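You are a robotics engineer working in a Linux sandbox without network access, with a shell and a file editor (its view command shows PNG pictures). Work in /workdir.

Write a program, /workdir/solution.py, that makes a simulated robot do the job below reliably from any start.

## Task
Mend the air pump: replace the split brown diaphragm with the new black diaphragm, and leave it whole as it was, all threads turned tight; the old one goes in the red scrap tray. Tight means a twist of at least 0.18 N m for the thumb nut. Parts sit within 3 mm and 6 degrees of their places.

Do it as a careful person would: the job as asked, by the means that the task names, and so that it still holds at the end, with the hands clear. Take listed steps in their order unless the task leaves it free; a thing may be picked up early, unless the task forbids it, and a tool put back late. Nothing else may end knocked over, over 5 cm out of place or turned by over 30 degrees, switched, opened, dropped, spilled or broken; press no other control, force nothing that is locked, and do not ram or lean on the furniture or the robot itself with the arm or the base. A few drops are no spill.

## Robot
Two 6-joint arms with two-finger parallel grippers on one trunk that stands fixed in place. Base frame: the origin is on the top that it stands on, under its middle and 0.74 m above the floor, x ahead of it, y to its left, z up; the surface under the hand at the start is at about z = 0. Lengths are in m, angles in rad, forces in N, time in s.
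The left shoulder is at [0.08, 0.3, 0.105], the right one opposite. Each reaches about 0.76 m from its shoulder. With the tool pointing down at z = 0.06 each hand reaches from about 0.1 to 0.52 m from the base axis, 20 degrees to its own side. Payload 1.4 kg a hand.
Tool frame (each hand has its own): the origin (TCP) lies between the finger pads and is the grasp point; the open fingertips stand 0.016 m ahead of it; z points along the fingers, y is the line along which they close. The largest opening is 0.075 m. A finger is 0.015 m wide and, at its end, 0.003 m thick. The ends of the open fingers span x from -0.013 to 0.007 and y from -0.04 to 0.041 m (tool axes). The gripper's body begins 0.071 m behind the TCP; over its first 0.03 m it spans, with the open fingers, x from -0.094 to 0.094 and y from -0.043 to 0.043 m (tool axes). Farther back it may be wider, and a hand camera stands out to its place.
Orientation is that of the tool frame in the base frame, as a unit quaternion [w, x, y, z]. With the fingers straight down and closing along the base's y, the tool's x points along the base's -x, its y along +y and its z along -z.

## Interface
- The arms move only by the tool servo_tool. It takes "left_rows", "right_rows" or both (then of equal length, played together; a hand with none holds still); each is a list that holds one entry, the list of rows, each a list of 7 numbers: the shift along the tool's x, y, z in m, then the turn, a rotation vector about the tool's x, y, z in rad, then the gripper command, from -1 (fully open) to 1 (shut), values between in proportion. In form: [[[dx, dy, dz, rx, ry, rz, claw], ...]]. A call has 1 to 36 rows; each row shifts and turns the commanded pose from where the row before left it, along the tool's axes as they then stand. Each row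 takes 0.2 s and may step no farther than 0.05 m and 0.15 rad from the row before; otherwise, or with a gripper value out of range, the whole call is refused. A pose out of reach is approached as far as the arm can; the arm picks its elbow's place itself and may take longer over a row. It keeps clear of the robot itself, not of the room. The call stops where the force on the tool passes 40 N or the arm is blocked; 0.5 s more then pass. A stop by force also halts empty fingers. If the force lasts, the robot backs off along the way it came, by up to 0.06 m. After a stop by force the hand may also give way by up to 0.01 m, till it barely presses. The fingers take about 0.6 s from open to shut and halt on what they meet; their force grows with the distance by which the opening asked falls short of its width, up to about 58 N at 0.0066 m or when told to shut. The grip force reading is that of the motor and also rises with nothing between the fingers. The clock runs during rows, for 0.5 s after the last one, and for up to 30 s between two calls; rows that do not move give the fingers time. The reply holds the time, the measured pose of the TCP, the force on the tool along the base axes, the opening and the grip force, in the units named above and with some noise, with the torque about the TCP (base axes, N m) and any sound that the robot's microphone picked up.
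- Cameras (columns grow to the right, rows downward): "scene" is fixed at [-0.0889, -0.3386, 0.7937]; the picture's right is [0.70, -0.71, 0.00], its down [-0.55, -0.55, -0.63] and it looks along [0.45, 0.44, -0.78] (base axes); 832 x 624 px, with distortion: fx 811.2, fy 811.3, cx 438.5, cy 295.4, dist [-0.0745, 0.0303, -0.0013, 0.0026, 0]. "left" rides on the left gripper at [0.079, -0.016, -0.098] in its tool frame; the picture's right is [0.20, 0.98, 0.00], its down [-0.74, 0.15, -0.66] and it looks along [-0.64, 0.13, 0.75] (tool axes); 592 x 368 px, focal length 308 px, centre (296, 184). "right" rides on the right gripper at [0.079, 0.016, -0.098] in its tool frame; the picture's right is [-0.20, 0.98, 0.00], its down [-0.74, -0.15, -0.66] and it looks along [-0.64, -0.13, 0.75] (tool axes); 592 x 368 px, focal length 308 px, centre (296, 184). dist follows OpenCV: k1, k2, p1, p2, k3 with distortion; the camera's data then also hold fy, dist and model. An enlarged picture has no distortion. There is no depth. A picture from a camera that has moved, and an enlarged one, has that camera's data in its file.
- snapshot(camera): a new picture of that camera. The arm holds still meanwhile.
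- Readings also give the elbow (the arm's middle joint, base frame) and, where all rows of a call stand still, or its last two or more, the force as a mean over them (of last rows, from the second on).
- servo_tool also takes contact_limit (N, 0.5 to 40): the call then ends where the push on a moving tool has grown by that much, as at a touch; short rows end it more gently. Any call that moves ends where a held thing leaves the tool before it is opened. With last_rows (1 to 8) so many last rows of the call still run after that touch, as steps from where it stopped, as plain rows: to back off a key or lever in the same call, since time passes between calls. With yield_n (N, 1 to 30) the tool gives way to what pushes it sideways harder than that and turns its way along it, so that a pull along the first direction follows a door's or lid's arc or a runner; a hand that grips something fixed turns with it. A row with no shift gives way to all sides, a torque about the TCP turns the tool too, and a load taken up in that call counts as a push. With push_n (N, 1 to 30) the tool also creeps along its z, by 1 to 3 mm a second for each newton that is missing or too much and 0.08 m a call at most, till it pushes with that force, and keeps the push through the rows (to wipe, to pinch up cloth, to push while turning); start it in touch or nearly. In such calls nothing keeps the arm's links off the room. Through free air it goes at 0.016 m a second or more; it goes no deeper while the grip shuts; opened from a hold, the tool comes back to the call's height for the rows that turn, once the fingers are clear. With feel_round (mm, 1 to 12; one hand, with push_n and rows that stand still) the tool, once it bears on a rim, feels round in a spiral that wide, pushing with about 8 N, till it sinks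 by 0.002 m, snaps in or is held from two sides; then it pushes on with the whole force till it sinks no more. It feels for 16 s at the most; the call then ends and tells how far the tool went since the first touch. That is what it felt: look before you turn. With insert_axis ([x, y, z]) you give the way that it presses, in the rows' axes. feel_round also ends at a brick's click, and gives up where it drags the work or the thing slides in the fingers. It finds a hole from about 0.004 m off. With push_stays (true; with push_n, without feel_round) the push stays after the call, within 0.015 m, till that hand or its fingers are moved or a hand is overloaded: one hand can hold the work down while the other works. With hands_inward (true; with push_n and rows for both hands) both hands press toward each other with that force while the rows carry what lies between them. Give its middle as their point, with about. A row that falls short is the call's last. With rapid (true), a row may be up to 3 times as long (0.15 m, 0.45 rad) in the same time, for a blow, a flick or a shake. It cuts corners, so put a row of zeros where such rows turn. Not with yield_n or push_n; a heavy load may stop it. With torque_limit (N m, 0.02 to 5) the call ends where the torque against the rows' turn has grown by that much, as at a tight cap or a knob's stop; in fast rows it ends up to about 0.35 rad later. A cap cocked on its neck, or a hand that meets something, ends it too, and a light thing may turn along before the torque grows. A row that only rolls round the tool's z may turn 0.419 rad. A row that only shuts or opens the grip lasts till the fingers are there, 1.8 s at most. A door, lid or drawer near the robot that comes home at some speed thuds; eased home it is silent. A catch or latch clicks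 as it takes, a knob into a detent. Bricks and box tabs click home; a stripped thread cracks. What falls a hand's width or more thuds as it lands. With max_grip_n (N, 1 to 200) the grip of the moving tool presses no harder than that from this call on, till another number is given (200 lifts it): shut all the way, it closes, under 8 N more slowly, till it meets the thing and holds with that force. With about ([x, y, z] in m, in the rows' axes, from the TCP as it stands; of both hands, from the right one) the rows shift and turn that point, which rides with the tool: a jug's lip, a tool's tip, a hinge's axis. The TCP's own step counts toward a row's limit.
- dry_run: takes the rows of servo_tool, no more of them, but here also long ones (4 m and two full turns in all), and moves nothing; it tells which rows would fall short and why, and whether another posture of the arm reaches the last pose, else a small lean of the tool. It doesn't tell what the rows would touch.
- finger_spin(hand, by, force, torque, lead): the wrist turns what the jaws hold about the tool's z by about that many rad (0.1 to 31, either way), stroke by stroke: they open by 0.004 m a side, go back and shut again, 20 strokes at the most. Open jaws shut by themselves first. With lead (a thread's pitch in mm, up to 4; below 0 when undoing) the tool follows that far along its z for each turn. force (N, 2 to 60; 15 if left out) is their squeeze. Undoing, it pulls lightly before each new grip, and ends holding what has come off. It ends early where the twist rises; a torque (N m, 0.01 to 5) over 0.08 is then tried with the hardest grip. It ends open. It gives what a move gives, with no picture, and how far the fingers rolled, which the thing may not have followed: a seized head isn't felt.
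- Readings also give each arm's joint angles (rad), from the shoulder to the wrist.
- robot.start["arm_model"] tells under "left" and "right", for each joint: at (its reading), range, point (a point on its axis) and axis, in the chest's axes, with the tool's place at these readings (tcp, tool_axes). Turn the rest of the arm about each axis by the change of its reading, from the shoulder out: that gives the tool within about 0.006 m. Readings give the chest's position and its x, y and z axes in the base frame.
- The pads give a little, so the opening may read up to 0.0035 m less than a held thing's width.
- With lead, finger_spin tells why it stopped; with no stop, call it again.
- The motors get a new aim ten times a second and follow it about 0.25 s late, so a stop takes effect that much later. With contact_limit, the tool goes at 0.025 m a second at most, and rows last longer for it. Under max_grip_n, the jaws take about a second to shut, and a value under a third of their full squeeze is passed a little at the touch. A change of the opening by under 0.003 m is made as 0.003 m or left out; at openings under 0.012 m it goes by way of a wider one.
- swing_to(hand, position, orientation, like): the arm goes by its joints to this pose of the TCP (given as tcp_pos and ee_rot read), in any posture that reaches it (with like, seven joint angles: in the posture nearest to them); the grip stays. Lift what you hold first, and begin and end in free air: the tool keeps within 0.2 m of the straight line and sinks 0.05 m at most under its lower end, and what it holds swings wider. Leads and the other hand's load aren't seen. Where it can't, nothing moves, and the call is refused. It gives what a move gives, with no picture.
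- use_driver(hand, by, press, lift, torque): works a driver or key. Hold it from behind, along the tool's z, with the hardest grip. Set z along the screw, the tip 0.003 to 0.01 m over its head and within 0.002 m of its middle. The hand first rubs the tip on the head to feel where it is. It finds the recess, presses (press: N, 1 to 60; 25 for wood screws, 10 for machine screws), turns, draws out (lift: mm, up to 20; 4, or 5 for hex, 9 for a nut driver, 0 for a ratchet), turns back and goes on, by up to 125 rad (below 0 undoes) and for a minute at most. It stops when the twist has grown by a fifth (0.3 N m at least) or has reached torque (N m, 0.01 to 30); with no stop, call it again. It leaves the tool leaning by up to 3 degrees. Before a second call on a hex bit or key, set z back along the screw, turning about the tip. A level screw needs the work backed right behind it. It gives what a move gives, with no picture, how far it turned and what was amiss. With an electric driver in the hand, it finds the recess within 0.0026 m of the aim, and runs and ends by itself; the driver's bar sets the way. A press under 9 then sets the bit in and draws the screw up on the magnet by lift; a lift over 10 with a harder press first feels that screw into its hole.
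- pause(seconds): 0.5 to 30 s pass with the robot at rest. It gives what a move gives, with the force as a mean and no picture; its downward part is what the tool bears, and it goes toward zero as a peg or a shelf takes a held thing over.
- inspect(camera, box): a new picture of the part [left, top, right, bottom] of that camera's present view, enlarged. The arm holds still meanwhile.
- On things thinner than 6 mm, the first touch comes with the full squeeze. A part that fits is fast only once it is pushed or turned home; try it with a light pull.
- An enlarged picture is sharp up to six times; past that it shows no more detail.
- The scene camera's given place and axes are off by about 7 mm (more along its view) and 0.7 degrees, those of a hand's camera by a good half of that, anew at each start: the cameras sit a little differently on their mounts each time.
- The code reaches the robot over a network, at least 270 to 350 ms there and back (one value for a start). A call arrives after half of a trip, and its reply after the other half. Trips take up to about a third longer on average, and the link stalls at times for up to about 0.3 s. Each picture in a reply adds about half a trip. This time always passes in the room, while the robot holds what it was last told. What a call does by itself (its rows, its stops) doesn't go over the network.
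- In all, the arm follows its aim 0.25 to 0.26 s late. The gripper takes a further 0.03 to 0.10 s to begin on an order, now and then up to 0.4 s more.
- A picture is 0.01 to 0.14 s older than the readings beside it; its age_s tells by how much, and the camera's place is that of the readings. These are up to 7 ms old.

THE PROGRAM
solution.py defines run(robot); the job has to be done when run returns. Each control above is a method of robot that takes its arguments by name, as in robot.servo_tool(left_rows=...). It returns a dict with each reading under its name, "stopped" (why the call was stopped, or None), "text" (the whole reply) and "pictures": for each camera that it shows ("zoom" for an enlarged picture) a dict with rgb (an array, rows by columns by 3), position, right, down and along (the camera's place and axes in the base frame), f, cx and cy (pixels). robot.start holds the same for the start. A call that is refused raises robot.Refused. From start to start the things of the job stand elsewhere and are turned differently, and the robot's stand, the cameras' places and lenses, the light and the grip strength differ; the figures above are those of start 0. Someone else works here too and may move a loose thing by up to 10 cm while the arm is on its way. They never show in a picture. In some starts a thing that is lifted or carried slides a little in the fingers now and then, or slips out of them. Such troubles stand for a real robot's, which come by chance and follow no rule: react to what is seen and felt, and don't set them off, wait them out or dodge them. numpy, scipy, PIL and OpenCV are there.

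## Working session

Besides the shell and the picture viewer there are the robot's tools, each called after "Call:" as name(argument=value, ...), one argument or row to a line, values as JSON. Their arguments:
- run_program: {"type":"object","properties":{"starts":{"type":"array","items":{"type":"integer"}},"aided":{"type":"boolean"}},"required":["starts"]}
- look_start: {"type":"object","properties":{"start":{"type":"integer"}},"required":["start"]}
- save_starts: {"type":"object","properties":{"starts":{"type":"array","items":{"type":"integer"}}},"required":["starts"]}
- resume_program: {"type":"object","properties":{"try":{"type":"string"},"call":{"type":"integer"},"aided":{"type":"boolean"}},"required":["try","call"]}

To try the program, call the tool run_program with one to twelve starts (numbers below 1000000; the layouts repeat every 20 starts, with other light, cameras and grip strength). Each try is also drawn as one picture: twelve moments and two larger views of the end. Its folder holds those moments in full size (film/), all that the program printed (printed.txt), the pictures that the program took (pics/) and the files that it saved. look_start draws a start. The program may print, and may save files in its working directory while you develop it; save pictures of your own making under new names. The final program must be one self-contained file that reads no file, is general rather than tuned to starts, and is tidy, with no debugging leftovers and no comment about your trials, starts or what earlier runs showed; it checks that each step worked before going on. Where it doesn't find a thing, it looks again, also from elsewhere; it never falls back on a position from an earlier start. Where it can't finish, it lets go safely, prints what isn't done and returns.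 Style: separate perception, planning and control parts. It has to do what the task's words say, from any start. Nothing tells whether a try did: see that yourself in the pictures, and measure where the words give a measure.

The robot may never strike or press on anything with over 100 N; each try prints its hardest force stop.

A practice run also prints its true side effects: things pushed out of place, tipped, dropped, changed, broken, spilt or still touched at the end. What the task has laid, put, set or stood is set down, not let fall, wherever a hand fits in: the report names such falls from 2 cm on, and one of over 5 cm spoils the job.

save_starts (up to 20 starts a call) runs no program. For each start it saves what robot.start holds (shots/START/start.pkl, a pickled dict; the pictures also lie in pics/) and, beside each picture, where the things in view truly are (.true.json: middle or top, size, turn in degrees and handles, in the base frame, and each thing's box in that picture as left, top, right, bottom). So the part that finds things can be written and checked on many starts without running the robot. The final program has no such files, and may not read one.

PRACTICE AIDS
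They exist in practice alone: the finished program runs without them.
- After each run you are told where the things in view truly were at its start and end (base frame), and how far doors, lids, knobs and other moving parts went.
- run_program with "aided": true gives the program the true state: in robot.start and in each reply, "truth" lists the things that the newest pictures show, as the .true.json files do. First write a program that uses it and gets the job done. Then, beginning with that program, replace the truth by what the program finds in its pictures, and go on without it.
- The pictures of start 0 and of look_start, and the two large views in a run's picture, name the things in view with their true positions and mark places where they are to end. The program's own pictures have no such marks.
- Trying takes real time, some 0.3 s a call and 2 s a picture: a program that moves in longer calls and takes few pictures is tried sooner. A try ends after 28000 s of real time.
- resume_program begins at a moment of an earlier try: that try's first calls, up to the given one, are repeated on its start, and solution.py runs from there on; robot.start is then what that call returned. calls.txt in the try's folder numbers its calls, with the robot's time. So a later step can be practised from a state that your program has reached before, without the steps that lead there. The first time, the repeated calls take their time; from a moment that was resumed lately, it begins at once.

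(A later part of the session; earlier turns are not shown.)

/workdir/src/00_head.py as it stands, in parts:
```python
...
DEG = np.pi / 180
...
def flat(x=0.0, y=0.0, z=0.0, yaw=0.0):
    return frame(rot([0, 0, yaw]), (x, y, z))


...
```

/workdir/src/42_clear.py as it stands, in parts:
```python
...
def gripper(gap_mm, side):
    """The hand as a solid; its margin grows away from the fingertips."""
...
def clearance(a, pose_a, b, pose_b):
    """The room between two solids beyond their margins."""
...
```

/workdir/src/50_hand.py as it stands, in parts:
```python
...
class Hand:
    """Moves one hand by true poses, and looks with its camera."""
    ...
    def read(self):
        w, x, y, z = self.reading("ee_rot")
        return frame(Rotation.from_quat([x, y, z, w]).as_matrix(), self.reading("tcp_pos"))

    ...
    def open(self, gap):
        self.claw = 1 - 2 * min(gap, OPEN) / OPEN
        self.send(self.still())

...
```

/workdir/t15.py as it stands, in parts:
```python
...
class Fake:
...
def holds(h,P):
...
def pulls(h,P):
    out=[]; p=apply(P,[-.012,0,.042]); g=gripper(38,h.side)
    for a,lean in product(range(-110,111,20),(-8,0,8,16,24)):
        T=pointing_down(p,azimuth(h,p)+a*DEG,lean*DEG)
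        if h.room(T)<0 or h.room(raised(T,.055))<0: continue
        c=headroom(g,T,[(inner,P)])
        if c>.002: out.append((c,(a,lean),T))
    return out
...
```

```bash
cd /workdir; cat src/20_shapes.py src/25_fingers.py
```

```text
# ======================================================================================
# Perception: fitting the edges of known shapes to pictures
# ======================================================================================

def points_along(a, b, step):
    count = max(2, int(norm(np.subtract(b, a)) / step))
    shares = (np.arange(count)[:, None] + 0.5) / count
    return a + shares * np.subtract(b, a), np.tile(unit(np.subtract(b, a)), (count, 1))


class Wire:
    """Straight edges that hide nothing."""
    normals = None

    def __init__(self, segments):
        self.segments = np.array(segments, float)

    def edges(self, eye, step):
        return [points_along(a, b, step) for a, b in self.segments]


class Box(Wire):
    """Corners in millimetres."""

    def __init__(self, low, high):
        low, high = np.array(low) * MM, np.array(high) * MM
        corners = [np.where(pick, high, low) for pick in np.ndindex(2, 2, 2)]
        super().__init__([(a, b) for a in corners for b in corners if (b > a).sum() == 1 and (b >= a).all()])
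        self.normals, self.offsets = np.r_[np.eye(3), -np.eye(3)], np.r_[high, -low]


class Cylinder:
    """Upright, on the x axis, in millimetres; without a top it is just a circle, as the rim of a hole is."""

    def __init__(self, x, radius, bottom, top=None):
        self.middle, self.radius = np.array([x * MM, 0, 0]), radius * MM
        self.heights, self.normals = [z * MM for z in (bottom, top) if z is not None], None
        if top is not None:
            sides = self.spokes(np.arange(20) * np.pi / 10)
            self.normals = np.r_[sides, [UP, -UP]]
            self.offsets = np.r_[sides @ self.middle + 0.985 * self.radius, top * MM, -bottom * MM]

    @staticmethod
    def spokes(angles):
        return np.c_[np.cos(angles), np.sin(angles), np.zeros(len(angles))]

    def edges(self, eye, step):
        spokes = self.spokes(np.linspace(0, 2 * np.pi, max(12, int(2 * np.pi * self.radius / step)), endpoint=False))
        edges = [(self.middle + self.radius * spokes + UP * z, np.cross(UP, spokes)) for z in self.heights]
        x, y, _ = eye - self.middle
        if len(self.heights) == 2 and np.hypot(x, y) > 1.2 * self.radius:
            for spoke in self.spokes(np.arctan2(y, x) + np.array([-1, 1]) * np.arccos(self.radius / np.hypot(x, y))):
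                edges.append(points_along(*(self.middle + self.radius * spoke + UP * z for z in self.heights), step))
        return edges


def hidden(points, eye, shapes):
    """Which points lie behind or inside the shapes."""
    result = np.zeros(len(points), bool)
    for shape in shapes:
        if shape.normals is not None:
            slopes = (eye - points) @ shape.normals.T + 1e-12
            crossings = (shape.offsets - 0.1 * MM - points @ shape.normals.T) / slopes
            enter, leave = np.where(slopes < 0, crossings, 0).max(1), np.where(slopes > 0, crossings, 1).min(1)
            result |= np.maximum(enter, 0) < np.minimum(leave, 1)
    return result


def visible(view, points, others):
    shown = view.shows(view.project(points)) & (apply(inv(view.pose), points)[:, 2] > 0.01)
    for shapes, pose in others:
        shown &= ~hidden(apply(inv(pose), points), apply(inv(pose), view.eye), shapes)
    return shown


def outline(view, shapes, pose, others=()):
    """The edge points that should show: in the shape's frame, as pixels, and the edges' normals there."""
    eye = apply(inv(pose), view.eye)
    edges = [edge for shape in shapes for edge in shape.edges(eye, max(4 * norm(eye) / view.f, 0.5 * MM))]
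    points, directions = (np.vstack(column) for column in zip(*edges))
    keep = visible(view, apply(pose, points), others) & ~hidden(points, eye, shapes)
    points, directions = points[keep], directions[keep]
    uv = view.project(apply(pose, points))
    along = view.project(apply(pose, points + 1e-4 * directions)) - uv
    along /= norm(along, axis=1, keepdims=True) + 1e-12
    return points, uv, along[:, ::-1] * [-1, 1]


def nearest_edges(view, uv, normals, reach):
    """For each point, the offset along its normal to an edge in the picture, and how clear that edge is."""
    offsets = np.arange(-np.ceil(2.5 * reach), np.ceil(2.5 * reach) + 0.1, 0.5)
    du, dv = (sample(gradient, uv[:, None] + normals[:, None] * offsets[:, None]) for gradient in view.gradients)
    nu, nv = normals[:, 0, None, None], normals[:, 1, None, None]
    across, along = norm(du * nu + dv * nv, axis=-1), norm(du * nv - dv * nu, axis=-1)
    middle = across[:, 1:-1]
    peaks = (middle >= across[:, :-2]) & (middle > across[:, 2:]) & (middle > 2 * along[:, 1:-1])
    clarity = peaks * middle ** 2 / (middle ** 2 + 0.025 ** 2)
    best, index = (clarity * np.exp(-0.5 * (offsets[1:-1] / reach) ** 2)).argmax(1), np.arange(len(uv))
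    left, centre, right = (across[index, best + k] for k in range(3))
    shift = np.clip(0.25 * (left - right) / np.minimum(left - 2 * centre + right, -1e-9), -0.5, 0.5)
    return offsets[best + 1] + shift, clarity[index, best]


def moved(pose, twist):
    return pose @ frame(rot(twist[3:]), twist[:3])


class Fit:
    """The pose at which the shapes' edges best match the views.

    `spread` tells how far the pose may lie from the guess, along and about the shapes' own axes. `support` is
    the share of the edge points that were found, and `sigma` the uncertainty that is left.
    """

    def __init__(self, views, shapes, guess, spread, others=(), start=None, reaches=(6, 4, 3, 2, 1.5, 1, 1)):
        self.pose = (guess if start is None else start).copy()
        prior = np.diag(np.maximum(spread, 1e-6) ** -2.0)
        for reach in reaches:
            off = inv(guess) @ self.pose
            information, pull = prior.copy(), -prior @ np.r_[off[:3, 3], rotvec(off[:3, :3])]
            self.found = self.count = 0
            for view in views:
                points, uv, normals = outline(view, shapes(view) if callable(shapes) else shapes, self.pose, others)
                offsets, clarity = nearest_edges(view, uv, normals, reach)
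                J = np.array([((view.project(apply(moved(self.pose, 1e-5 * step), points)) - uv) * normals).sum(1)
                              for step in np.eye(6)]).T / 1e-5
                weighted = J.T * clarity / (1 + (offsets / reach) ** 2) ** 2 / 4
                information += weighted @ J
                pull += weighted @ offsets
                self.found += clarity[np.abs(offsets) < 1.2].sum()
                self.count += len(points)
            self.pose = moved(self.pose, np.linalg.solve(information, pull))
        self.support = self.found / max(self.count, 1)
        self.sigma = np.sqrt(np.diag(inv(information)))


# ======================================================================================
# Perception: the hand's own fingers
# ======================================================================================

# A finger's outline in the tool's frame, with y counted outward from its pad.
FINGER = np.array([(-66, 3.2, -50), (-4.5, -0.5, 16), (5.2, 0, 16), (5.4, 2.8, 16), (6, 7.5, -12), (6, 24.4, -52),
                   (7, 25, -65), (6, 0, -65), (-80, 3, -65), (-80, 25, -65)]) * MM
FINGER_FACES = [(8, 1, 2, 7), (2, 3, 4, 5, 6, 7), (6, 7, 8, 9)]
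FINGER_EDGES = [(0, 1), (2, 3), (3, 4), (4, 5)]
FINGERTIP = 16 * MM


def fingers(gap):
    return [(FINGER + [0, gap / 2, 0]) * [1, side, 1] for side in (-1, 1)]


def finger_mask(view, tool, gap, margin):
    """The pixels that the gripper covers."""
    mask = np.zeros(view.rgb.shape[:2], np.uint8)
    faces = [finger[list(face)] for finger in fingers(gap) for face in FINGER_FACES]
    faces.append(np.array([(12, -60, -66), (12, 60, -66), (-60, 60, -75), (-60, -60, -75)]) * MM)
    for face in faces:
        cv2.fillPoly(mask, [np.round(view.project(apply(tool, face))).astype(np.int32)], 1)
    return cv2.dilate(mask, cv2.getStructuringElement(cv2.MORPH_ELLIPSE, (2 * margin + 1,) * 2))


def fit_mount(views, given):
    """The camera's true pose in the tool's frame, from the empty fingers' outlines, and how well they fit."""
    def shapes(view):
        return [Wire([finger[list(edge)] for finger in fingers(view.gap) for edge in FINGER_EDGES])]

    views = [copy(view) for view in views]
    for view in views:
        view.pose, view.covered = given, np.zeros_like(view.covered)
    starts = [flat(x * MM, y * MM, z * MM) for x in (-5, 0, 5) for y in (-4, 0, 4) for z in (-6, 0, 6)]
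    spread = [5 * MM] * 3 + [0.006] * 3
    start = max((Fit(views[:1], shapes, np.eye(4), spread, start=start, reaches=(5, 3, 2, 1)) for start in starts),
                key=lambda fit: fit.support).pose
    fit = Fit(views, shapes, np.eye(4), spread, start=start)
    return inv(fit.pose) @ given, fit.support
```

```bash
cd /workdir; cat src/40_kin.py src/42_clear.py src/50_hand.py
```

```text
# ======================================================================================
# Planning: the arm's kinematics and how far its true pose lies from its readings
# ======================================================================================

class Kinematics:
    """A yaw joint, three parallel pitch joints, and a wrist whose last two axes meet."""
    MARGINS = np.array([0.05, 0.05, 0.10, 0.10, 0.10, 0.06])

    def __init__(self, model, chest):
        self.used = [i for i, axis in enumerate(model["axis"]) if any(axis)]
        self.at = np.array(model["at"])[self.used]
        self.axes = np.array([unit(model["axis"][i]) for i in self.used]) @ chest[:3, :3].T
        self.points = apply(chest, np.array(model["point"])[self.used])
        self.low, self.high = np.array(model["range"])[self.used].T
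        u, _, vt = np.linalg.svd(np.array(model["tool_axes"]).T)
        self.tool = chest @ frame(u @ vt, model["tcp"])
        a, p = self.axes, self.points
        self.wrist = p[5] + a[5] * ((p[4] - p[5]) @ a[5])
        self.wrist_in_tool = apply(inv(self.tool), self.wrist)
        self.base = p[0]

    def chain(self, q):
        """Joint axes, points on them and the tool's pose."""
        T, axes, points = np.eye(4), [], []
        for axis, point, angle in zip(self.axes, self.points, q - self.at):
            axes.append(T[:3, :3] @ axis)
            points.append(apply(T, point))
            T = T @ about(point, axis * angle)
        return np.array(axes), np.array(points), T @ self.tool

    def forward(self, q):
        return self.chain(q)[2]

    def inverse(self, T):
        """Joint angles with the elbow up, and the least room that a joint has left (below 0: out of reach)."""
        a, p = self.axes, self.points
        normal, d = a[1], np.zeros(6)
        d[0] = angle_about(a[0], self.wrist - p[0], apply(T, self.wrist_in_tool) - p[0])
        T = about(p[0], -a[0] * d[0]) @ T
        turn = T[:3, :3] @ self.tool[:3, :3].T
        roll_axis = turn @ a[5]
        d[4] = ((np.arcsin(np.clip(roll_axis @ normal, -1, 1)) - np.arcsin(a[5] @ normal))
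                * np.sign(np.cross(a[4], a[5]) @ normal))
        pitch = angle_about(normal, rot(a[4] * d[4]) @ a[5], roll_axis)
        d[5] = rotvec(rot(-a[4] * d[4]) @ rot(-normal * pitch) @ turn) @ a[5]
        reach = apply(T, self.wrist_in_tool) + rot(normal * pitch) @ (p[3] - self.wrist) - p[1]
        upper, fore = p[2] - p[1], p[3] - p[2]
        cosine = (reach @ reach - upper @ upper - fore @ fore) / (2 * norm(upper) * norm(fore))
        bent = angle_about(normal, upper, fore)
        d[2] = np.sign(bent) * np.arccos(np.clip(cosine, -1, 1)) - bent
        d[1] = angle_about(normal, upper + rot(normal * d[2]) @ fore, reach)
        d[3] = pitch - d[1] - d[2]
        q = self.at + d
        q[5] = wrap(q[5])
        room = (np.minimum(q - self.low, self.high - q) - self.MARGINS).min()
        return q, min(room, 3 * (0.97 - cosine))


class PoseError:
    """Learns, from looks at the grid, the twist between the tool's read pose and its true one.

    A Kalman filter over joint offsets, joint sag and small offsets at the base and at the tool;
    what the last look leaves unexplained is applied near the pose where it was taken.
    """
    MEAN = np.r_[0, -0.007, 0.01, 0.015, 0, 0, -0.02, -0.035, -0.05, np.zeros(12)]
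    SPREAD = np.r_[[0.025] * 6, [0.02] * 3, [0.007] * 2, 0.003, [0.007] * 2, 0.02, [0.001] * 3, [0.006] * 3]
    SCATTER = np.r_[[0.6 * MM] * 3, [0.003] * 3]

    def __init__(self, kinematics):
        self.kinematics = kinematics
        self.state, self.covariance = self.MEAN.copy(), np.diag(self.SPREAD ** 2)
        self.last = None

    def terms(self, read):
        axes, points, _ = self.kinematics.chain(self.kinematics.inverse(read)[0])
        tcp, R, zero = read[:3, 3], read[:3, :3], np.zeros((3, 3))
        joints = np.r_[np.cross(axes, tcp - points).T, axes.T]
        levers = np.cross(axes, apply(read, [-0.044, 0, -0.1]) - points)[:, 2]
        base = np.block([[np.eye(3), np.cross(np.eye(3), tcp - [0.3, 0, 0]).T], [zero, np.eye(3)]])
        return np.c_[joints, (joints * levers)[:, 1:4], base, np.block([[R, zero], [zero, R]])]

    def twist(self, read):
        twist = self.terms(read) @ self.state
        if self.last is not None:
            apart = difference(self.last[0], read)
            twist += self.last[1] * np.exp(-(norm(apart[:3]) / 0.12) ** 2 - (norm(apart[3:]) / 0.9) ** 2)
        return twist

    def true(self, read):
        return nudged(read, self.twist(read))

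    def read(self, true):
        read = true
        for _ in range(2):
            read = nudged(true, -self.twist(read))
        return read

    def doubt(self, read):
        A = self.terms(read)
        return A @ self.covariance @ A.T + np.diag(self.SCATTER ** 2)

    def learn(self, read, true, covariance):
        A, twist = self.terms(read), difference(read, true)
        gain = self.covariance @ A.T @ inv(self.doubt(read) + covariance)
        self.state = self.state + gain @ (twist - A @ self.state)
        self.covariance = self.covariance - gain @ A @ self.covariance
        self.last = read, twist - A @ self.state



# ======================================================================================
# Planning: keeping clear
# ======================================================================================

class Hull(Wire):
    """The solid between two rectangles (x0, x1, y0, y1, z), in millimetres."""

    def __init__(self, *rectangles):
        near, far = (np.array([(x0, y0, z), (x1, y0, z), (x1, y1, z), (x0, y1, z)]) * MM
                     for x0, x1, y0, y1, z in rectangles)
        super().__init__([*zip(near, far), *zip(near, np.roll(near, 1, 0)), *zip(far, np.roll(far, 1, 0))])
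        planes = np.unique(ConvexHull(np.r_[near, far]).equations.round(9), axis=0)
        self.normals, self.offsets = planes[:, :3], -planes[:, 3]


class Solid:
    """Convex shapes with points on their edges, and the margin that each point is to keep."""

    def __init__(self, shapes, margin=lambda points: np.zeros(len(points))):
        self.shapes = [shape for shape in shapes if shape.normals is not None]
        self.points = np.vstack([points for shape in self.shapes for points, _ in shape.edges(np.ones(3), 6 * MM)])
        self.margin = margin
        self.margins = margin(self.points)
        self.radius = norm(self.points, axis=1).max()

    def distances(self, points):
        return np.min([(points @ shape.normals.T - shape.offsets).max(1) for shape in self.shapes], axis=0)


@cache
def gripper(gap_mm, side):
    """The hand as a solid; its margin grows away from the fingertips."""
    shapes, half, camera = [], gap_mm / 2, -16 if side == "left" else 16
    for sign in (-1, 1):
        tip, knee, root = ((back, front, sign * half, sign * (half + thickness), z) for back, front, thickness, z in
                           ((-4.5, 5.5, 3, 16), (-29, 6, 7.5, -12), (-88, 7, 26, -71)))
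        shapes += [Hull(tip, knee), Hull(knee, root)]
    width = max(43, half + 26)
    shapes += [Box((-94, -width, -101), (8, width, -71)), Box((8, camera - 15, -118), (96, camera + 15, -84)),
               Box((-82, -38, -215), (-6, 38, -101))]
    return Solid(shapes, lambda points: 0.07 * norm(points - UP * FINGERTIP, axis=1))


def clearance(a, pose_a, b, pose_b):
    """The room between two solids beyond their margins."""
    if norm(pose_a[:3, 3] - pose_b[:3, 3]) > a.radius + b.radius + 0.03:
        return 0.03
    in_b, in_a = apply(inv(pose_b) @ pose_a, a.points), apply(inv(pose_a) @ pose_b, b.points)
    return min((b.distances(in_b) - np.maximum(a.margins, b.margin(in_b))).min(),
               (a.distances(in_a) - np.maximum(b.margins, a.margin(in_a))).min())


def headroom(solid, pose, obstacles):
    """The least room between a solid and the board or any obstacle, given as (solid, pose)."""
    board = (apply(pose, solid.points)[:, 2] - BOARD_TOP - solid.margins).min()
    return min([board] + [clearance(solid, pose, *obstacle) for obstacle in obstacles])


# ======================================================================================
# Control: one hand
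# ======================================================================================

OPEN = 75 * MM
ROW_SHIFT, ROW_TURN = 0.045, 0.14


def between(A, B, shift=ROW_SHIFT, turn=ROW_TURN):
    """Poses on the straight way from A to B, without A."""
    twist = difference(A, B)
    count = max(1, int(np.ceil(max(norm(twist[:3]) / shift, norm(twist[3:]) / turn))))
    return [nudged(A, twist * (k + 1) / count) for k in range(count)]


class Hand:
    """Moves one hand by true poses, and looks with its camera."""

    def __init__(self, robot, side):
        self.robot, self.side, self.reply = robot, side, robot.start
        chest = frame(np.array(robot.start["chest axes"]).T, robot.start["chest position"])
        self.kinematics = Kinematics(robot.start["arm_model"][side], chest)
        self.error = PoseError(self.kinematics)
        self.claw = 1 - 2 * self.gap / OPEN if self.gap < 0.95 * OPEN else -1.0
        self.given_mount = inv(self.read) @ self.picture().given
        self.mount = self.given_mount.copy()

    def reading(self, name):
        return np.array(self.reply[f"{self.side}_{name}"])

    @property
    def read(self):
        w, x, y, z = self.reading("ee_rot")
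        return frame(Rotation.from_quat([x, y, z, w]).as_matrix(), self.reading("tcp_pos"))

    @property
    def pose(self):
        return self.error.true(self.read)

    @property
    def gap(self):
        return float(self.reading("finger_gap"))

    @property
    def force(self):
        return self.reading("ft_force")

    def joints(self, pose):
        return self.kinematics.inverse(self.error.read(pose))[0]

    def room(self, pose):
        return self.kinematics.inverse(self.error.read(pose))[1]

    def picture(self):
        view = View(self.robot.snapshot(camera=self.side)["pictures"][self.side])
        view.gap = self.gap
        return view

    def look(self, board, learn=True):
        """A picture whose pose is taken from the grid where that shows."""
        view = self.picture()
        read = view.given @ inv(self.given_mount)
        tool = self.error.true(read)
        view.pose = tool @ self.mount
        view.covered = finger_mask(view, tool, view.gap, 3)
        lever = np.eye(6)
        lever[:3, 3:] = np.cross(np.eye(3), view.eye - tool[:3, 3]).T
        doubt = lever @ (self.error.doubt(read) + np.diag([1.5 * MM] * 3 + [0.008] * 3) ** 2) @ lever.T
        covariance = register(view, board, doubt, inv(self.mount)[:3, 3])
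        if covariance is not None and learn:
            self.error.learn(read, view.pose @ inv(self.mount), inv(lever) @ covariance @ inv(lever).T)
        view.tool = view.pose @ inv(self.mount)
        return view

    def send(self, rows, **options):
        """Plays rows; returns why they were stopped, if they were."""
        for first in range(0, len(rows), 36):
            part = [[float(value) for value in row] for row in rows[first:first + 36]]
            self.reply = self.robot.servo_tool(**{f"{self.side}_rows": [part]}, **options)
            if self.reply["stopped"]:
                return self.reply["stopped"]
        return None

    def rows(self, reads, start=None):
        """Rows through poses as they read."""
        rows, here = [], self.read if start is None else start
        for read in reads:
            for pose in between(here, read):
                step = inv(here) @ pose
                rows.append([*step[:3, 3], *rotvec(step[:3, :3]), self.claw])
                here = pose
        return rows

    def follow(self, poses, **options):
        return self.send(self.rows([self.error.read(pose) for pose in poses]), **options)

    def move(self, target, tolerance=None, step=0.02, **options):
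        """Goes straight to a pose, and with a tolerance corrects what is left."""
        stopped = self.follow(between(self.pose, target, step, 0.12), **options)
        for _ in range(3 if tolerance else 0):
            off = difference(self.pose, target)
            if stopped or max(norm(off[:3]), 0.05 * norm(off[3:])) < tolerance:
                break
            stopped = self.follow([target], **options)
        return stopped

    def travel(self, target, **options):
        """Goes to a pose with the wrist turning the way its joints allow."""
        start, goal = self.read, self.error.read(target)
        roll = self.kinematics.inverse(goal)[0] - self.kinematics.inverse(start)[0]
        turn = (roll * self.kinematics.axes[:, 2])[[0, 5]].sum()
        swing = turn + wrap(yaw_of(goal) - yaw_of(start) - turn)
        rest = rotvec(start[:3, :3].T @ rot([0, 0, -swing]) @ goal[:3, :3])
        count = int(max(norm(goal[:3, 3] - start[:3, 3]) / 0.035, (abs(swing) + norm(rest)) / 0.13)) + 1
        reads = [frame(rot([0, 0, swing * u]) @ start[:3, :3] @ rot(rest * u), start[:3, 3] * (1 - u) + goal[:3, 3] * u)
                 for u in np.arange(1, count + 1) / count]
        return self.send(self.rows(reads), **options)

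    def still(self, count=1):
        return [[0, 0, 0, 0, 0, 0, self.claw]] * count

    def open(self, gap):
        self.claw = 1 - 2 * min(gap, OPEN) / OPEN
        self.send(self.still())

    def shut(self, force):
        self.claw = 1.0
        self.send(self.still(), max_grip_n=force)
```

```bash
cd /workdir; cat build.sh dev/80_dev.py; for f in dev/e3.py dev/e4.py dev/e5.py; do echo "--- $f"; cat $f; done; cat t15.py; cat off.py lg.py mg.py
```

```text
#!/bin/bash
# ./build.sh            -> final solution.py from src/
# ./build.sh dev/x.py.. -> src + dev extras
cd /workdir
if [ $# -eq 0 ]; then cat src/*.py > solution.py; else cat src/*.py dev/80_dev.py "$@" > solution.py; fi
python3 -c "import ast;ast.parse(open('solution.py').read())" && wc -l solution.py


# ---------------------------------------------------------------- dev only
import pickle, time
np.set_printoptions(precision=2, suppress=True, linewidth=200)
MOUNT4={"left":[.0784,-.0133,-.0931],"right":[.0808,.0189,-.0904]}
LOG=[]
def truth(r,name): return [t for t in r.get('truth',[]) if name in t['name']]
def tell(robot,names=('pump c','nut','diaph','arm','lever'),box=[330,220,520,360]):
    r=robot.inspect(camera='scene',box=box)
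    for t in r.get('truth',[]):
        if any(n in t['name'] for n in names) or names==():
            print('    ',t['name'],t.get('centre'),t.get('yaw'),t.get('tilt'),t.get('size'),t.get('foot_top_z'),{k:v for k,v in t.items() if k not in('name','centre','yaw','tilt','size','box','foot_top_z')})
    return r
def extra(r): return [l for l in r['text'].split('\n') if not l.startswith(('left_','right_','time','chest','left joints','right joints'))]
def ypr(T): return np.round(Rotation.from_matrix(T[:3,:3]@np.diag([-1.,1,-1])).as_euler('ZYX',degrees=True),1)
def show(h,tag=''):
    print(tag,h.reply['time'],np.round(h.pose[:3,3]*1e3,1),ypr(h.pose),'F',h.force,'M',h.reading('wrist_torque'),'gap',round(h.gap*1e3,1),h.reading('gripper_force'),h.reply['stopped'],extra(h.reply))
def dlook(h,B,tag='',learn=True):
    before=h.pose; v=h.look(B,learn)
    print('  look',tag,v.registered,np.round(v.tool[:3,3]*1e3,1),ypr(v.tool),'innov',difference(before,v.tool)*[1e3,1e3,1e3,57,57,57])
    keep(tag,h,v); return v
def keep(tag,h,v):
    LOG.append(dict(tag=tag,side=h.side,reply={k:x for k,x in h.reply.items() if k not in('pictures','arm_model')},rgb=v.rgb,f=v.f,centre=v.centre,given=v.given,pose=v.pose,registered=v.registered,mount=h.mount))
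    pickle.dump(LOG,open('log.pkl','wb'))
def dzoom(h,v,box,tag=''):
    z=View(h.robot.inspect(camera=h.side,box=[int(b) for b in box])['pictures']['zoom']); z.pose=v.pose@inv(v.given)@z.given; keep(tag+'z',h,z); return z
def hand4(robot,side):
    h=Hand(robot,side); h.mount[:3,3]=MOUNT4[side]; return h
B4=flat(0.309,0.085,0,-93*DEG); P4=flat(0.2806,0.0322,0.009,-105.2*DEG)
class Counting:
    def __init__(s,robot,n=0): s.__dict__.update(robot=robot,n=n,start=robot.start,Refused=robot.Refused)
    def __getattr__(s,k):
        f=getattr(s.robot,k)
        def g(*a,**kw):
            s.n+=1; return f(*a,**kw)
        return g
def save_hands(name,robot,*hands,**more):
    d={h.side:dict(state=h.error.state,cov=h.error.covariance,last=h.error.last,mount=h.mount,given=h.given_mount,claw=h.claw,reply={k:x for k,x in h.reply.items() if k!='pictures'}) for h in hands}
    d['more']=more; d['start']={k:x for k,x in robot.start.items() if k!='pictures'}; d['n']=robot.n
    pickle.dump(d,open(f'{name}.ck','wb')); print('CHECKPOINT',name,robot.n)
def load_hands(path,robot):
    d=pickle.load(open(path,'rb')); robot=Counting(robot,d['n']); robot.start=d['start']; out=[]
    for side in('left','right'):
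        if side in d:
            e=d[side]; h=Hand.__new__(Hand); h.robot,h.side,h.reply=robot,side,e['reply']
            h.kinematics=Kinematics(d['start']['arm_model'][side],frame(np.array(d['start']["chest axes"]).T,d['start']["chest position"]))
            h.error=PoseError(h.kinematics); h.error.state,h.error.covariance,h.error.last=e['state'],e['cov'],e['last']
            h.mount,h.given_mount,h.claw=e['mount'],e['given'],e['claw']; out.append(h)
    return robot,out,d['more']
--- dev/e3.py
def run(robot):
    robot,(L,),_=load_hands('/workdir/runs/011_start4/nut2.ck',robot); B=B4
    P=L.pose; L.move(raised(P,.025),step=.005); show(L,'lifted')
    G=pointing_down([.33,.28,.12],41*DEG,8*DEG); L.move(G); v=dlook(L,B,'carry')
    G=raised(G,-.12+.009+.0217+.004); L.move(G,tolerance=.001); L.move(raised(G,-.008),contact_limit=3,step=.002); show(L,'down')
    L.open(.075); L.move(raised(G,.09)); tell(robot,('nut',),box=[200,200,520,400])
    P=flat(.281,.032,.009,-105.5*DEG); hd=yaw_of(P)
    G=pointing_down([.281,.032,.12],hd); L.move(G); v=dlook(L,B,'cover')
    G=raised(G,-.06); L.move(G,tolerance=.001); v=dlook(L,B,'cover low'); L.move(G,tolerance=.001); show(L,'at cover'); L.shut(20); show(L,'shut')
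    P1=L.pose
    for dz in(.004,.01,.02,.04,.062):
        L.move(raised(P1,dz),step=.004); show(L,'up'); tell(robot,('pump','arm','lever','diaph'))
    v=dlook(L,B,'cover held')
    G=pointing_down([.40,.17,.122],-90*DEG); L.move(G); v=dlook(L,B,'carry'); tell(robot,(),box=[330,220,520,360])
    G=raised(G,-.122+.038+.004); L.move(G,tolerance=.001); L.move(raised(G,-.01),contact_limit=3,step=.002); show(L,'down')
    L.open(.075); L.move(raised(G,.085))
    save_hands('open',robot,L)
    for hd,back in((-105,.0),(-15,.0),(45,0),(-160,0)):
        u=np.array([np.cos(hd*DEG),np.sin(hd*DEG),0])
        L.move(pointing_down(np.array([.281,.032,.11])+u*.035,hd*DEG)); v=dlook(L,B,f'open{hd}')
        c=v.project(apply(P,[0,0,.04])); dzoom(L,v,[max(c[0]-148,0),max(c[1]-92,0),c[0]+148,min(c[1]+92,368)],f'open{hd}')
    print('.'+' '*2500+'.')
--- dev/e4.py
def views(L,B,P,tag,at):
    for hd,lean,back,z in((-15,22,.06,.085),(-105,0,-.0,.105),(-60,-3,-.03,.105),(60,0,.0,.105)):
        u=np.array([np.cos(hd*DEG),np.sin(hd*DEG),0]); c=apply(P,at)
        G=pointing_down([*(c-u*back)[:2],z],hd*DEG,lean*DEG)
        L.travel(G); v=dlook(L,B,f'{tag}{hd}')
        c=np.clip(v.project(c),[148,92],[444,276]); dzoom(L,v,[c[0]-148,c[1]-92,c[0]+148,c[1]+92],f'{tag}{hd}')
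def run(robot):
    robot,(L,),_=load_hands('/workdir/runs/012_start4/open.ck',robot); B=B4
    P=flat(.281,.032,.009,-105.6*DEG); hd=yaw_of(P)
    views(L,B,P,'lever',[-.012,0,.04])
    L.open(.034)
    G=pointing_down(apply(P,[.012,0,.085]),hd); L.travel(G); v=dlook(L,B,'pre')
    G=pointing_down(apply(P,[.012,0,.0545]),hd); L.move(G,tolerance=.001); v=dlook(L,B,'lever low'); L.move(G,tolerance=.001); show(L,'at'); L.shut(20); show(L,'shut')
    P1=L.pose
    for dz in(.004,.01,.05):
        L.move(raised(P1,dz),step=.004); show(L,'up'); tell(robot,('chassis','arm','split'))
    v=dlook(L,B,'lever held')
    G=pointing_down([.27,.18,.11],-90*DEG); L.travel(G); v=dlook(L,B,'carry')
    G=raised(G,-.11+.026+.004); L.move(G,tolerance=.001); v=dlook(L,B,'low'); L.move(raised(G,-.008),contact_limit=3,step=.002); show(L,'down')
    L.open(.04); L.move(raised(G,.07)); v=dlook(L,B,'lever parked'); tell(robot,('arm',),box=[200,200,520,400]); L.open(.075)
    views(L,B,P,'old',[-.022,0,.035])
    L.open(.044)
    G=pointing_down(apply(P,[-.012,0,.095]),hd+np.pi/2*0); L.travel(G); v=dlook(L,B,'pre')
    save_hands('old',robot,L)
    print('.'+' '*2500+'.')
--- dev/e5.py
def run(robot):
    robot,(L,),_=load_hands('/workdir/runs/013_start4/old.ck',robot); B=B4; L.mount[:3,3]=MOUNT4['left']
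    L.error=PoseError(L.kinematics); v=dlook(L,B,'pre')
    P=flat(.281,.032,.009,-105.6*DEG); hd=yaw_of(P); c=apply(P,[-.012,0,.04])
    for h,lean,back,z in((-15,22,.06,.085),(-60,-3,-.03,.105),(45,0,.0,.105)):
        u=np.array([np.cos(h*DEG),np.sin(h*DEG),0])
        L.travel(pointing_down([*(c-u*back)[:2],z],h*DEG,lean*DEG)); v=dlook(L,B,f'old{h}')
        k=np.clip(v.project(c),[148,92],[444,276]); dzoom(L,v,[k[0]-148,k[1]-92,k[0]+148,k[1]+92],f'old{h}')
    L.travel(pointing_down([*c[:2],.09],hd)); v=dlook(L,B,'pre')
    G=pointing_down([*c[:2],.0505],hd); L.move(G,tolerance=.001); v=dlook(L,B,'old low'); L.move(G,tolerance=.001); show(L,'at'); L.shut(40); show(L,'shut')
    save_hands('grip',robot,L)
    for i in range(10):
        L.send([[0,0,-.001,0,0,0,1]]*2); show(L,'up'); tell(robot,('chassis','split'))
    print('.'+' '*2500+'.')
exec(open('off.py').read())
np.set_printoptions(precision=2,suppress=True,linewidth=200)
class Fake:
    def __init__(s,start): s.start=start
    def snapshot(s,camera): return {'pictures':{camera:s.start['pictures'][camera]}}
def things(s):
    d={}
    for c in('left','right','scene'):
        for t in json.load(open(f'shots/{s}/pics/000_{c}.true.json'))['things']: d[t['name']]=t
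    return d
INNER=[Cylinder(-66,3,22,67),Cylinder(66,3,22,67),Cylinder(-44,6,22,38),Cylinder(-44,3,38,49),Box((22,-19,22),(52,19,30)),Box((27,-10,30),(47,10,34))]
OLD=[Cylinder(-12,14,22,36),Cylinder(-12,2.6,36,48)]
inner=Solid(INNER); full=Solid(INNER+OLD+[Box((-78,-28,0),(78,28,18))])
def azimuth(h,p): return np.arctan2(*(p-h.kinematics.base)[1::-1])
def holds(h,P):
    out=[]; g=gripper(0,h.side)
    for x,y,z in[(12,0,22),(12,-17,22),(12,17,22),(-34,-18,22),(-34,18,22),(37,0,34),(-48,-18,22),(-48,18,22),(60,-17,22),(60,17,22)]:
        c=np.array([28*x+22*12,28*y])/12; res=12*norm(np.maximum(np.abs(c)-[78,28],0))*MM; p=apply(P,np.array([x,y,z])*MM)
        for a,lean,roll in product(range(-60,61,20),(25,40,55,68),(-100,-70,-35,0,35,70,100)):
            R=pointing_down([0,0,0],azimuth(h,p)+a*DEG,lean*DEG)[:3,:3]@rot([0,0,roll*DEG])
            tips=np.array([(x_,y_,16) for x_ in(-4.5,5.5) for y_ in(-3,3)])*MM@R.T
            T=frame(R,p-np.r_[tips.mean(0)[:2],tips[:,2].min()])
            if apply(T,g.points)[:,2].min()<.018 or h.room(T)<0.05 or h.room(raised(T,.05))<0: continue
            c=headroom(g,T,[(full,P)])
            if c>.002: out.append((res,c,(x,y,a,lean,roll),T))
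    return out
def pulls(h,P):
    out=[]; p=apply(P,[-.012,0,.042]); g=gripper(38,h.side)
    for a,lean in product(range(-110,111,20),(-8,0,8,16,24)):
        T=pointing_down(p,azimuth(h,p)+a*DEG,lean*DEG)
        if h.room(T)<0 or h.room(raised(T,.055))<0: continue
        c=headroom(g,T,[(inner,P)])
        if c>.002: out.append((c,(a,lean),T))
    return out
if __name__=='__main__':
  for s in (0,1,4,5,7,9,12,13,16,17,19):
    f=Fake(pickle.load(open(f'shots/{s}/start.pkl','rb'))); H={k:Hand(f,k) for k in('left','right')}; c=things(s)['air pump chassis']; P=flat(*c['centre'][:2],.009,c['yaw']*DEG)
    for a,b in(('left','right'),('right','left')):
        t=time.time(); pu=pulls(H[a],P)
        if not pu: continue
        ho=holds(H[b],P); best={}
        for res,c,k,T in ho:
            if k[:2] in best and best[k[:2]][0]>12: continue
            for c2,k2,T2 in pu:
                d=clearance(gripper(0,b),T,gripper(38,a),T2)
                if d*1e3>best.get(k[:2],[0])[0]: best[k[:2]]=(round(d*1e3,1),k[2:],k2,round(res,2))
        print(s,a,len(pu),len(ho),round(time.time()-t),{k:v for k,v in best.items() if v[0]>3})
import glob,pickle,json,sys,time
exec(''.join(open(f).read() for f in sorted(glob.glob('/workdir/src/*.py')))+open('/workdir/dev/80_dev.py').read())
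def loadlog(run): return pickle.load(open(glob.glob(f'/workdir/runs/{run}*/log.pkl')[0],'rb'))
def mkview(e):
    T=e['given']; v=View(dict(f=e['f'],cx=e['centre'][0]+.5,cy=e['centre'][1]+.5,rgb=e['rgb'],right=T[:3,0],down=T[:3,1],along=T[:3,2],position=T[:3,3])); v.pose=e['pose'].copy(); v.registered=e['registered']; v.tool=v.pose@inv(e['mount']); return v
def canvas(v,sc=2): return cv2.resize(v.rgb[:,:,::-1],None,fx=sc,fy=sc,interpolation=cv2.INTER_CUBIC)
def dots(im,uv,col,sc=2,r=10):
    for u in uv:
        if np.abs(u).max()<5000: cv2.circle(im,tuple(int(x) for x in((u+.5)*sc-.5)*16),r,col,-1,cv2.LINE_AA,4)
def drawgrid(im,v,B,sc=2):
    P=[[x,y,.009] for x in np.arange(-.28,.281,.04) for y in np.arange(-.145,.145,.004)]+[[x,y,.009] for y in np.arange(-.115,.13,.04) for x in np.arange(-.3,.3,.004)]
    dots(im,v.project(apply(B,P)),(255,0,255),sc,9)
def tile(ims,cols,out):
    h=max(i.shape[0] for i in ims); w=max(i.shape[1] for i in ims); M=np.zeros(((len(ims)+cols-1)//cols*h,cols*w,3),np.uint8)
    for k,i in enumerate(ims): M[k//cols*h:k//cols*h+i.shape[0],k%cols*w:k%cols*w+i.shape[1]]=i
    cv2.imwrite(out,M)
def drawfit(im,v,shapes,T,sc=2,others=()):
    P,uv,n=outline(v,shapes,T,others); d,q=nearest_edges(v,uv,n,1.); ok=(np.abs(d)<1.2)&(q>.3)
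    dots(im,uv[ok],(0,255,0),sc); dots(im,uv[~ok],(0,0,255),sc); return im
def paramfit(x0,sig,build,reaches=(4,3,2,1.5,1,1,1)):
    """build(x)-> list of (view,shapes,T,others); fits params by edge distance"""
    x=np.array(x0,float); sig=np.array(sig,float)
    for reach in reaches:
        H=np.diag(sig**-2.); g=-(x-x0)/sig**2; base=build(x); pert=[build(x+np.eye(len(x))[k]*sig[k]*1e-4) for k in range(len(x))]
        for j,(v,sh,T,oth) in enumerate(base):
            eye=apply(inv(T),v.eye); step=max(3*norm(eye)/v.f,.0004)*1.0137
            def pts(v,sh,T):
                eye=apply(inv(T),v.eye); e=[e for s in sh for e in s.edges(eye,step)]; return [np.vstack(c) for c in zip(*e)]
            P,D=pts(v,sh,T); keep=visible(v,apply(T,P),oth)&~hidden(P,eye,sh); P,D=P[keep],D[keep]
            uv=v.project(apply(T,P)); a=v.project(apply(T,P+1e-4*D))-uv; a/=norm(a,axis=1,keepdims=True)+1e-12; n=a[:,::-1]*[-1,1]
            d,q=nearest_edges(v,uv,n,reach); J=np.zeros((len(P),len(x)))
            for k in range(len(x)):
                v2,s2,T2,_=pert[k][j]; P2=pts(v2,s2,T2)[0]
                if len(P2)==len(keep): J[:,k]=((v2.project(apply(T2,P2[keep]))-uv)*n).sum(1)/(sig[k]*1e-4)
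            J[np.abs(J*sig).max(1)>3000]=0
            w=J.T*q/(1+(d/reach)**2)**2/4; H+=w@J; g+=w@d
        x=x+np.linalg.solve(H,g)
    return x,np.sqrt(np.diag(inv(H)))
def reposed(v,T): w=copy(v); w.pose=T; return w
# lg.py run out cols scale tag-substring...   montage of logged views
import sys,pickle,cv2,numpy as np,glob
run,out,cols,sc=sys.argv[1],sys.argv[2],int(sys.argv[3]),float(sys.argv[4]); log=pickle.load(open(glob.glob(f'runs/{run}*/log.pkl')[0],'rb'))
sel=[(i,e) for i,e in enumerate(log) if any(str(i)==t or (not t.isdigit() and t in e['tag']) for t in sys.argv[5:])]
ims=[cv2.putText(cv2.resize(e['rgb'][:,:,::-1],None,fx=sc,fy=sc,interpolation=cv2.INTER_CUBIC if sc>1 else cv2.INTER_AREA),f"{i} {e['tag']}",(4,14),0,.45,(0,255,255),1) for i,e in sel]
h=max(i.shape[0] for i in ims); w=max(i.shape[1] for i in ims); M=np.zeros(((len(ims)+cols-1)//cols*h,cols*w,3),np.uint8)
for k,i in enumerate(ims): M[k//cols*h:k//cols*h+i.shape[0],k%cols*w:k%cols*w+i.shape[1]]=i
cv2.imwrite(out,M)
import sys,cv2,numpy as np
out=sys.argv[1]; cols=int(sys.argv[2]); sc=float(sys.argv[3]); fs=sys.argv[4:]
ims=[cv2.imread(f) for f in fs]
ims=[cv2.resize(i,None,fx=sc,fy=sc,interpolation=cv2.INTER_AREA if sc<1 else cv2.INTER_CUBIC) for i in ims]
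h=max(i.shape[0] for i in ims); w=max(i.shape[1] for i in ims)
rows=(len(ims)+cols-1)//cols
M=np.zeros((rows*h,cols*w,3),np.uint8)
for k,(i,f) in enumerate(zip(ims,fs)):
    i=i.copy(); p=f.split('/'); cv2.putText(i,(p[1] if p[0]=='runs' else '')+' '+p[-1][:-4],(4,14),0,0.45,(0,255,255),1)
    M[k//cols*h:k//cols*h+i.shape[0],k%cols*w:k%cols*w+i.shape[1]]=i
cv2.imwrite(out,M)
```

View /workdir/start0/pics/000_scene.png

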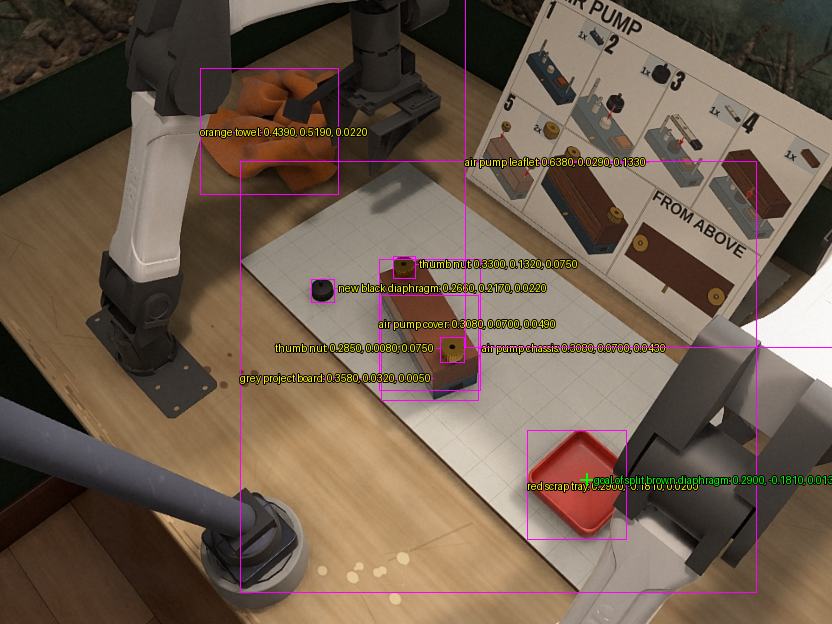

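```bash
cd /workdir; cat > t16.py <<'EOF'
__name__='x'
exec(open('t15.py').read())
s=4
f=Fake(pickle.load(open(f'shots/{s}/start.pkl','rb'))); H={k:Hand(f,k) for k in('left','right')}; P=flat(.281,.032,.009,-105.6*DEG)
for a,b in(('left','right'),('right','left')):
    t=time.time(); pu=pulls(H[a],P)
    ho=holds(H[b],P); res=[]
    for r,c,k,T in ho:
        for c2,k2,T2 in pu:
            d=clearance(gripper(0,b),T,gripper(38,a),T2)
            if min(d,c,c2)>.003: res.append((round(min(d,c,c2)*1e3,1),round(d*1e3,1),round(c*1e3,1),round(c2*1e3,1),k,k2,round(r,2)))
    print(a,len(pu),len(ho),len(res),time.time()-t)
    seen={}
    for x in sorted(res,reverse=True):
        seen.setdefault(x[4][:2],[]).append(x)
    for k,v in seen.items():
        for x in v[:3]: print('  ',x)
EOF
python3 t16.py; tail -5 runs/013_start4/calls.txt
```

```text
left 29 220 528 7.917759418487549
   (np.float64(4.2), np.float64(39.4), np.float64(4.2), np.float64(8.5), (60, 17, 40, 68, 70), (-30, 24), np.float64(1.02))
   (np.float64(4.2), np.float64(39.1), np.float64(4.2), np.float64(14.0), (60, 17, 20, 68, 70), (-50, 24), np.float64(1.02))
   (np.float64(4.2), np.float64(37.1), np.float64(4.2), np.float64(8.5), (60, 17, 20, 55, 70), (-30, 24), np.float64(1.02))
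   (np.float64(4.2), np.float64(37.0), np.float64(4.2), np.float64(11.9), (60, -17, 20, 55, -70), (-70, 24), np.float64(1.02))
   (np.float64(4.2), np.float64(33.3), np.float64(4.2), np.float64(7.4), (60, -17, 20, 55, -70), (-90, 24), np.float64(1.02))
   (np.float64(4.2), np.float64(31.8), np.float64(4.2), np.float64(5.2), (60, -17, 20, 55, -70), (-10, 24), np.float64(1.02))
   (np.float64(4.2), np.float64(7.7), np.float64(4.2), np.float64(5.0), (-34, 18, 60, 68, 70), (-110, 0), np.float64(0.17))
   (np.float64(4.2), np.float64(6.3), np.float64(4.2), np.float64(5.1), (-34, 18, 60, 68, 70), (-110, 8), np.float64(0.17))
   (np.float64(3.5), np.float64(9.4), np.float64(4.2), np.float64(3.5), (-34, 18, 60, 68, 70), (-110, -8), np.float64(0.17))
   (np.float64(4.2), np.float64(7.5), np.float64(4.2), np.float64(11.9), (-48, -18, -60, 55, -70), (-70, 24), np.float64(0.22))
   (np.float64(4.2), np.float64(6.8), np.float64(4.2), np.float64(5.5), (-48, -18, -60, 55, -70), (-50, -8), np.float64(0.22))
   (np.float64(4.2), np.float64(6.5), np.float64(4.2), np.float64(11.5), (-48, -18, -60, 55, -70), (-70, 16), np.float64(0.22))
   (np.float64(4.2), np.float64(5.4), np.float64(4.2), np.float64(5.5), (-34, -18, -60, 55, -70), (-50, -8), np.float64(0.17))
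   (np.float64(4.2), np.float64(4.8), np.float64(4.2), np.float64(10.0), (-34, -18, -60, 55, -70), (-50, 0), np.float64(0.17))
   (np.float64(4.1), np.float64(10.8), np.float64(4.1), np.float64(8.0), (-34, -18, -60, 55, -100), (-30, 0), np.float64(0.17))
   (np.float64(4.2), np.float64(5.3), np.float64(4.2), np.float64(6.5), (-48, 18, 60, 68, 70), (-90, 0), np.float64(0.22))
   (np.float64(4.2), np.float64(5.0), np.float64(4.2), np.float64(5.0), (-48, 18, 60, 68, 70), (-110, 0), np.float64(0.22))
   (np.float64(4.0), np.float64(4.0), np.float64(4.2), np.float64(9.9), (-48, 18, 60, 68, 70), (-70, 0), np.float64(0.22))
right 12 215 124 5.545400142669678
   (np.float64(4.2), np.float64(18.8), np.float64(4.2), np.float64(4.2), (-48, -18, 0, 55, -70), (50, 24), np.float64(0.22))
   (np.float64(4.2), np.float64(13.1), np.float64(4.2), np.float64(9.0), (-48, -18, 0, 55, -70), (30, 24), np.float64(0.22))
   (np.float64(4.2), np.float64(11.1), np.float64(4.2), np.float64(10.3), (-48, -18, 0, 55, -70), (10, 24), np.float64(0.22))
   (np.float64(4.2), np.float64(4.3), np.float64(4.2), np.float64(4.2), (-34, -18, 20, 55, -70), (50, 24), np.float64(0.17))
   (np.float64(4.1), np.float64(8.8), np.float64(4.1), np.float64(5.3), (-34, -18, 40, 55, 100), (-110, 0), np.float64(0.17))
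   (np.float64(4.1), np.float64(8.5), np.float64(4.1), np.float64(5.4), (-34, -18, 40, 55, 100), (-110, 8), np.float64(0.17))
   (np.float64(4.1), np.float64(18.8), np.float64(4.1), np.float64(10.3), (-48, 18, -60, 55, -100), (10, 24), np.float64(0.22))
   (np.float64(4.1), np.float64(18.3), np.float64(4.1), np.float64(4.9), (-48, 18, -60, 55, -100), (-10, 24), np.float64(0.22))
   (np.float64(4.1), np.float64(13.4), np.float64(4.1), np.float64(9.0), (-48, 18, -60, 55, -100), (30, 24), np.float64(0.22))
   (np.float64(4.1), np.float64(10.7), np.float64(4.1), np.float64(4.9), (-34, 18, -60, 55, -100), (-10, 24), np.float64(0.17))
   (np.float64(4.1), np.float64(8.7), np.float64(4.1), np.float64(10.3), (-34, 18, -60, 55, -100), (10, 24), np.float64(0.17))
   (np.float64(4.1), np.float64(5.5), np.float64(4.1), np.float64(9.3), (-34, 18, -60, 55, -100), (10, 16), np.float64(0.17))
   (np.float64(3.1), np.float64(3.7), np.float64(3.1), np.float64(3.3), (12, -17, 40, 68, -70), (-10, 16), np.float64(0.14))
   (np.float64(3.1), np.float64(3.2), np.float64(3.1), np.float64(4.9), (12, -17, 40, 68, -70), (-10, 24), np.float64(0.14))
257 491.9 s snapshot
258 492.5 s inspect
259 495.3 s servo_tool
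260 498.1 s servo_tool
261 498.5 s snapshot
```

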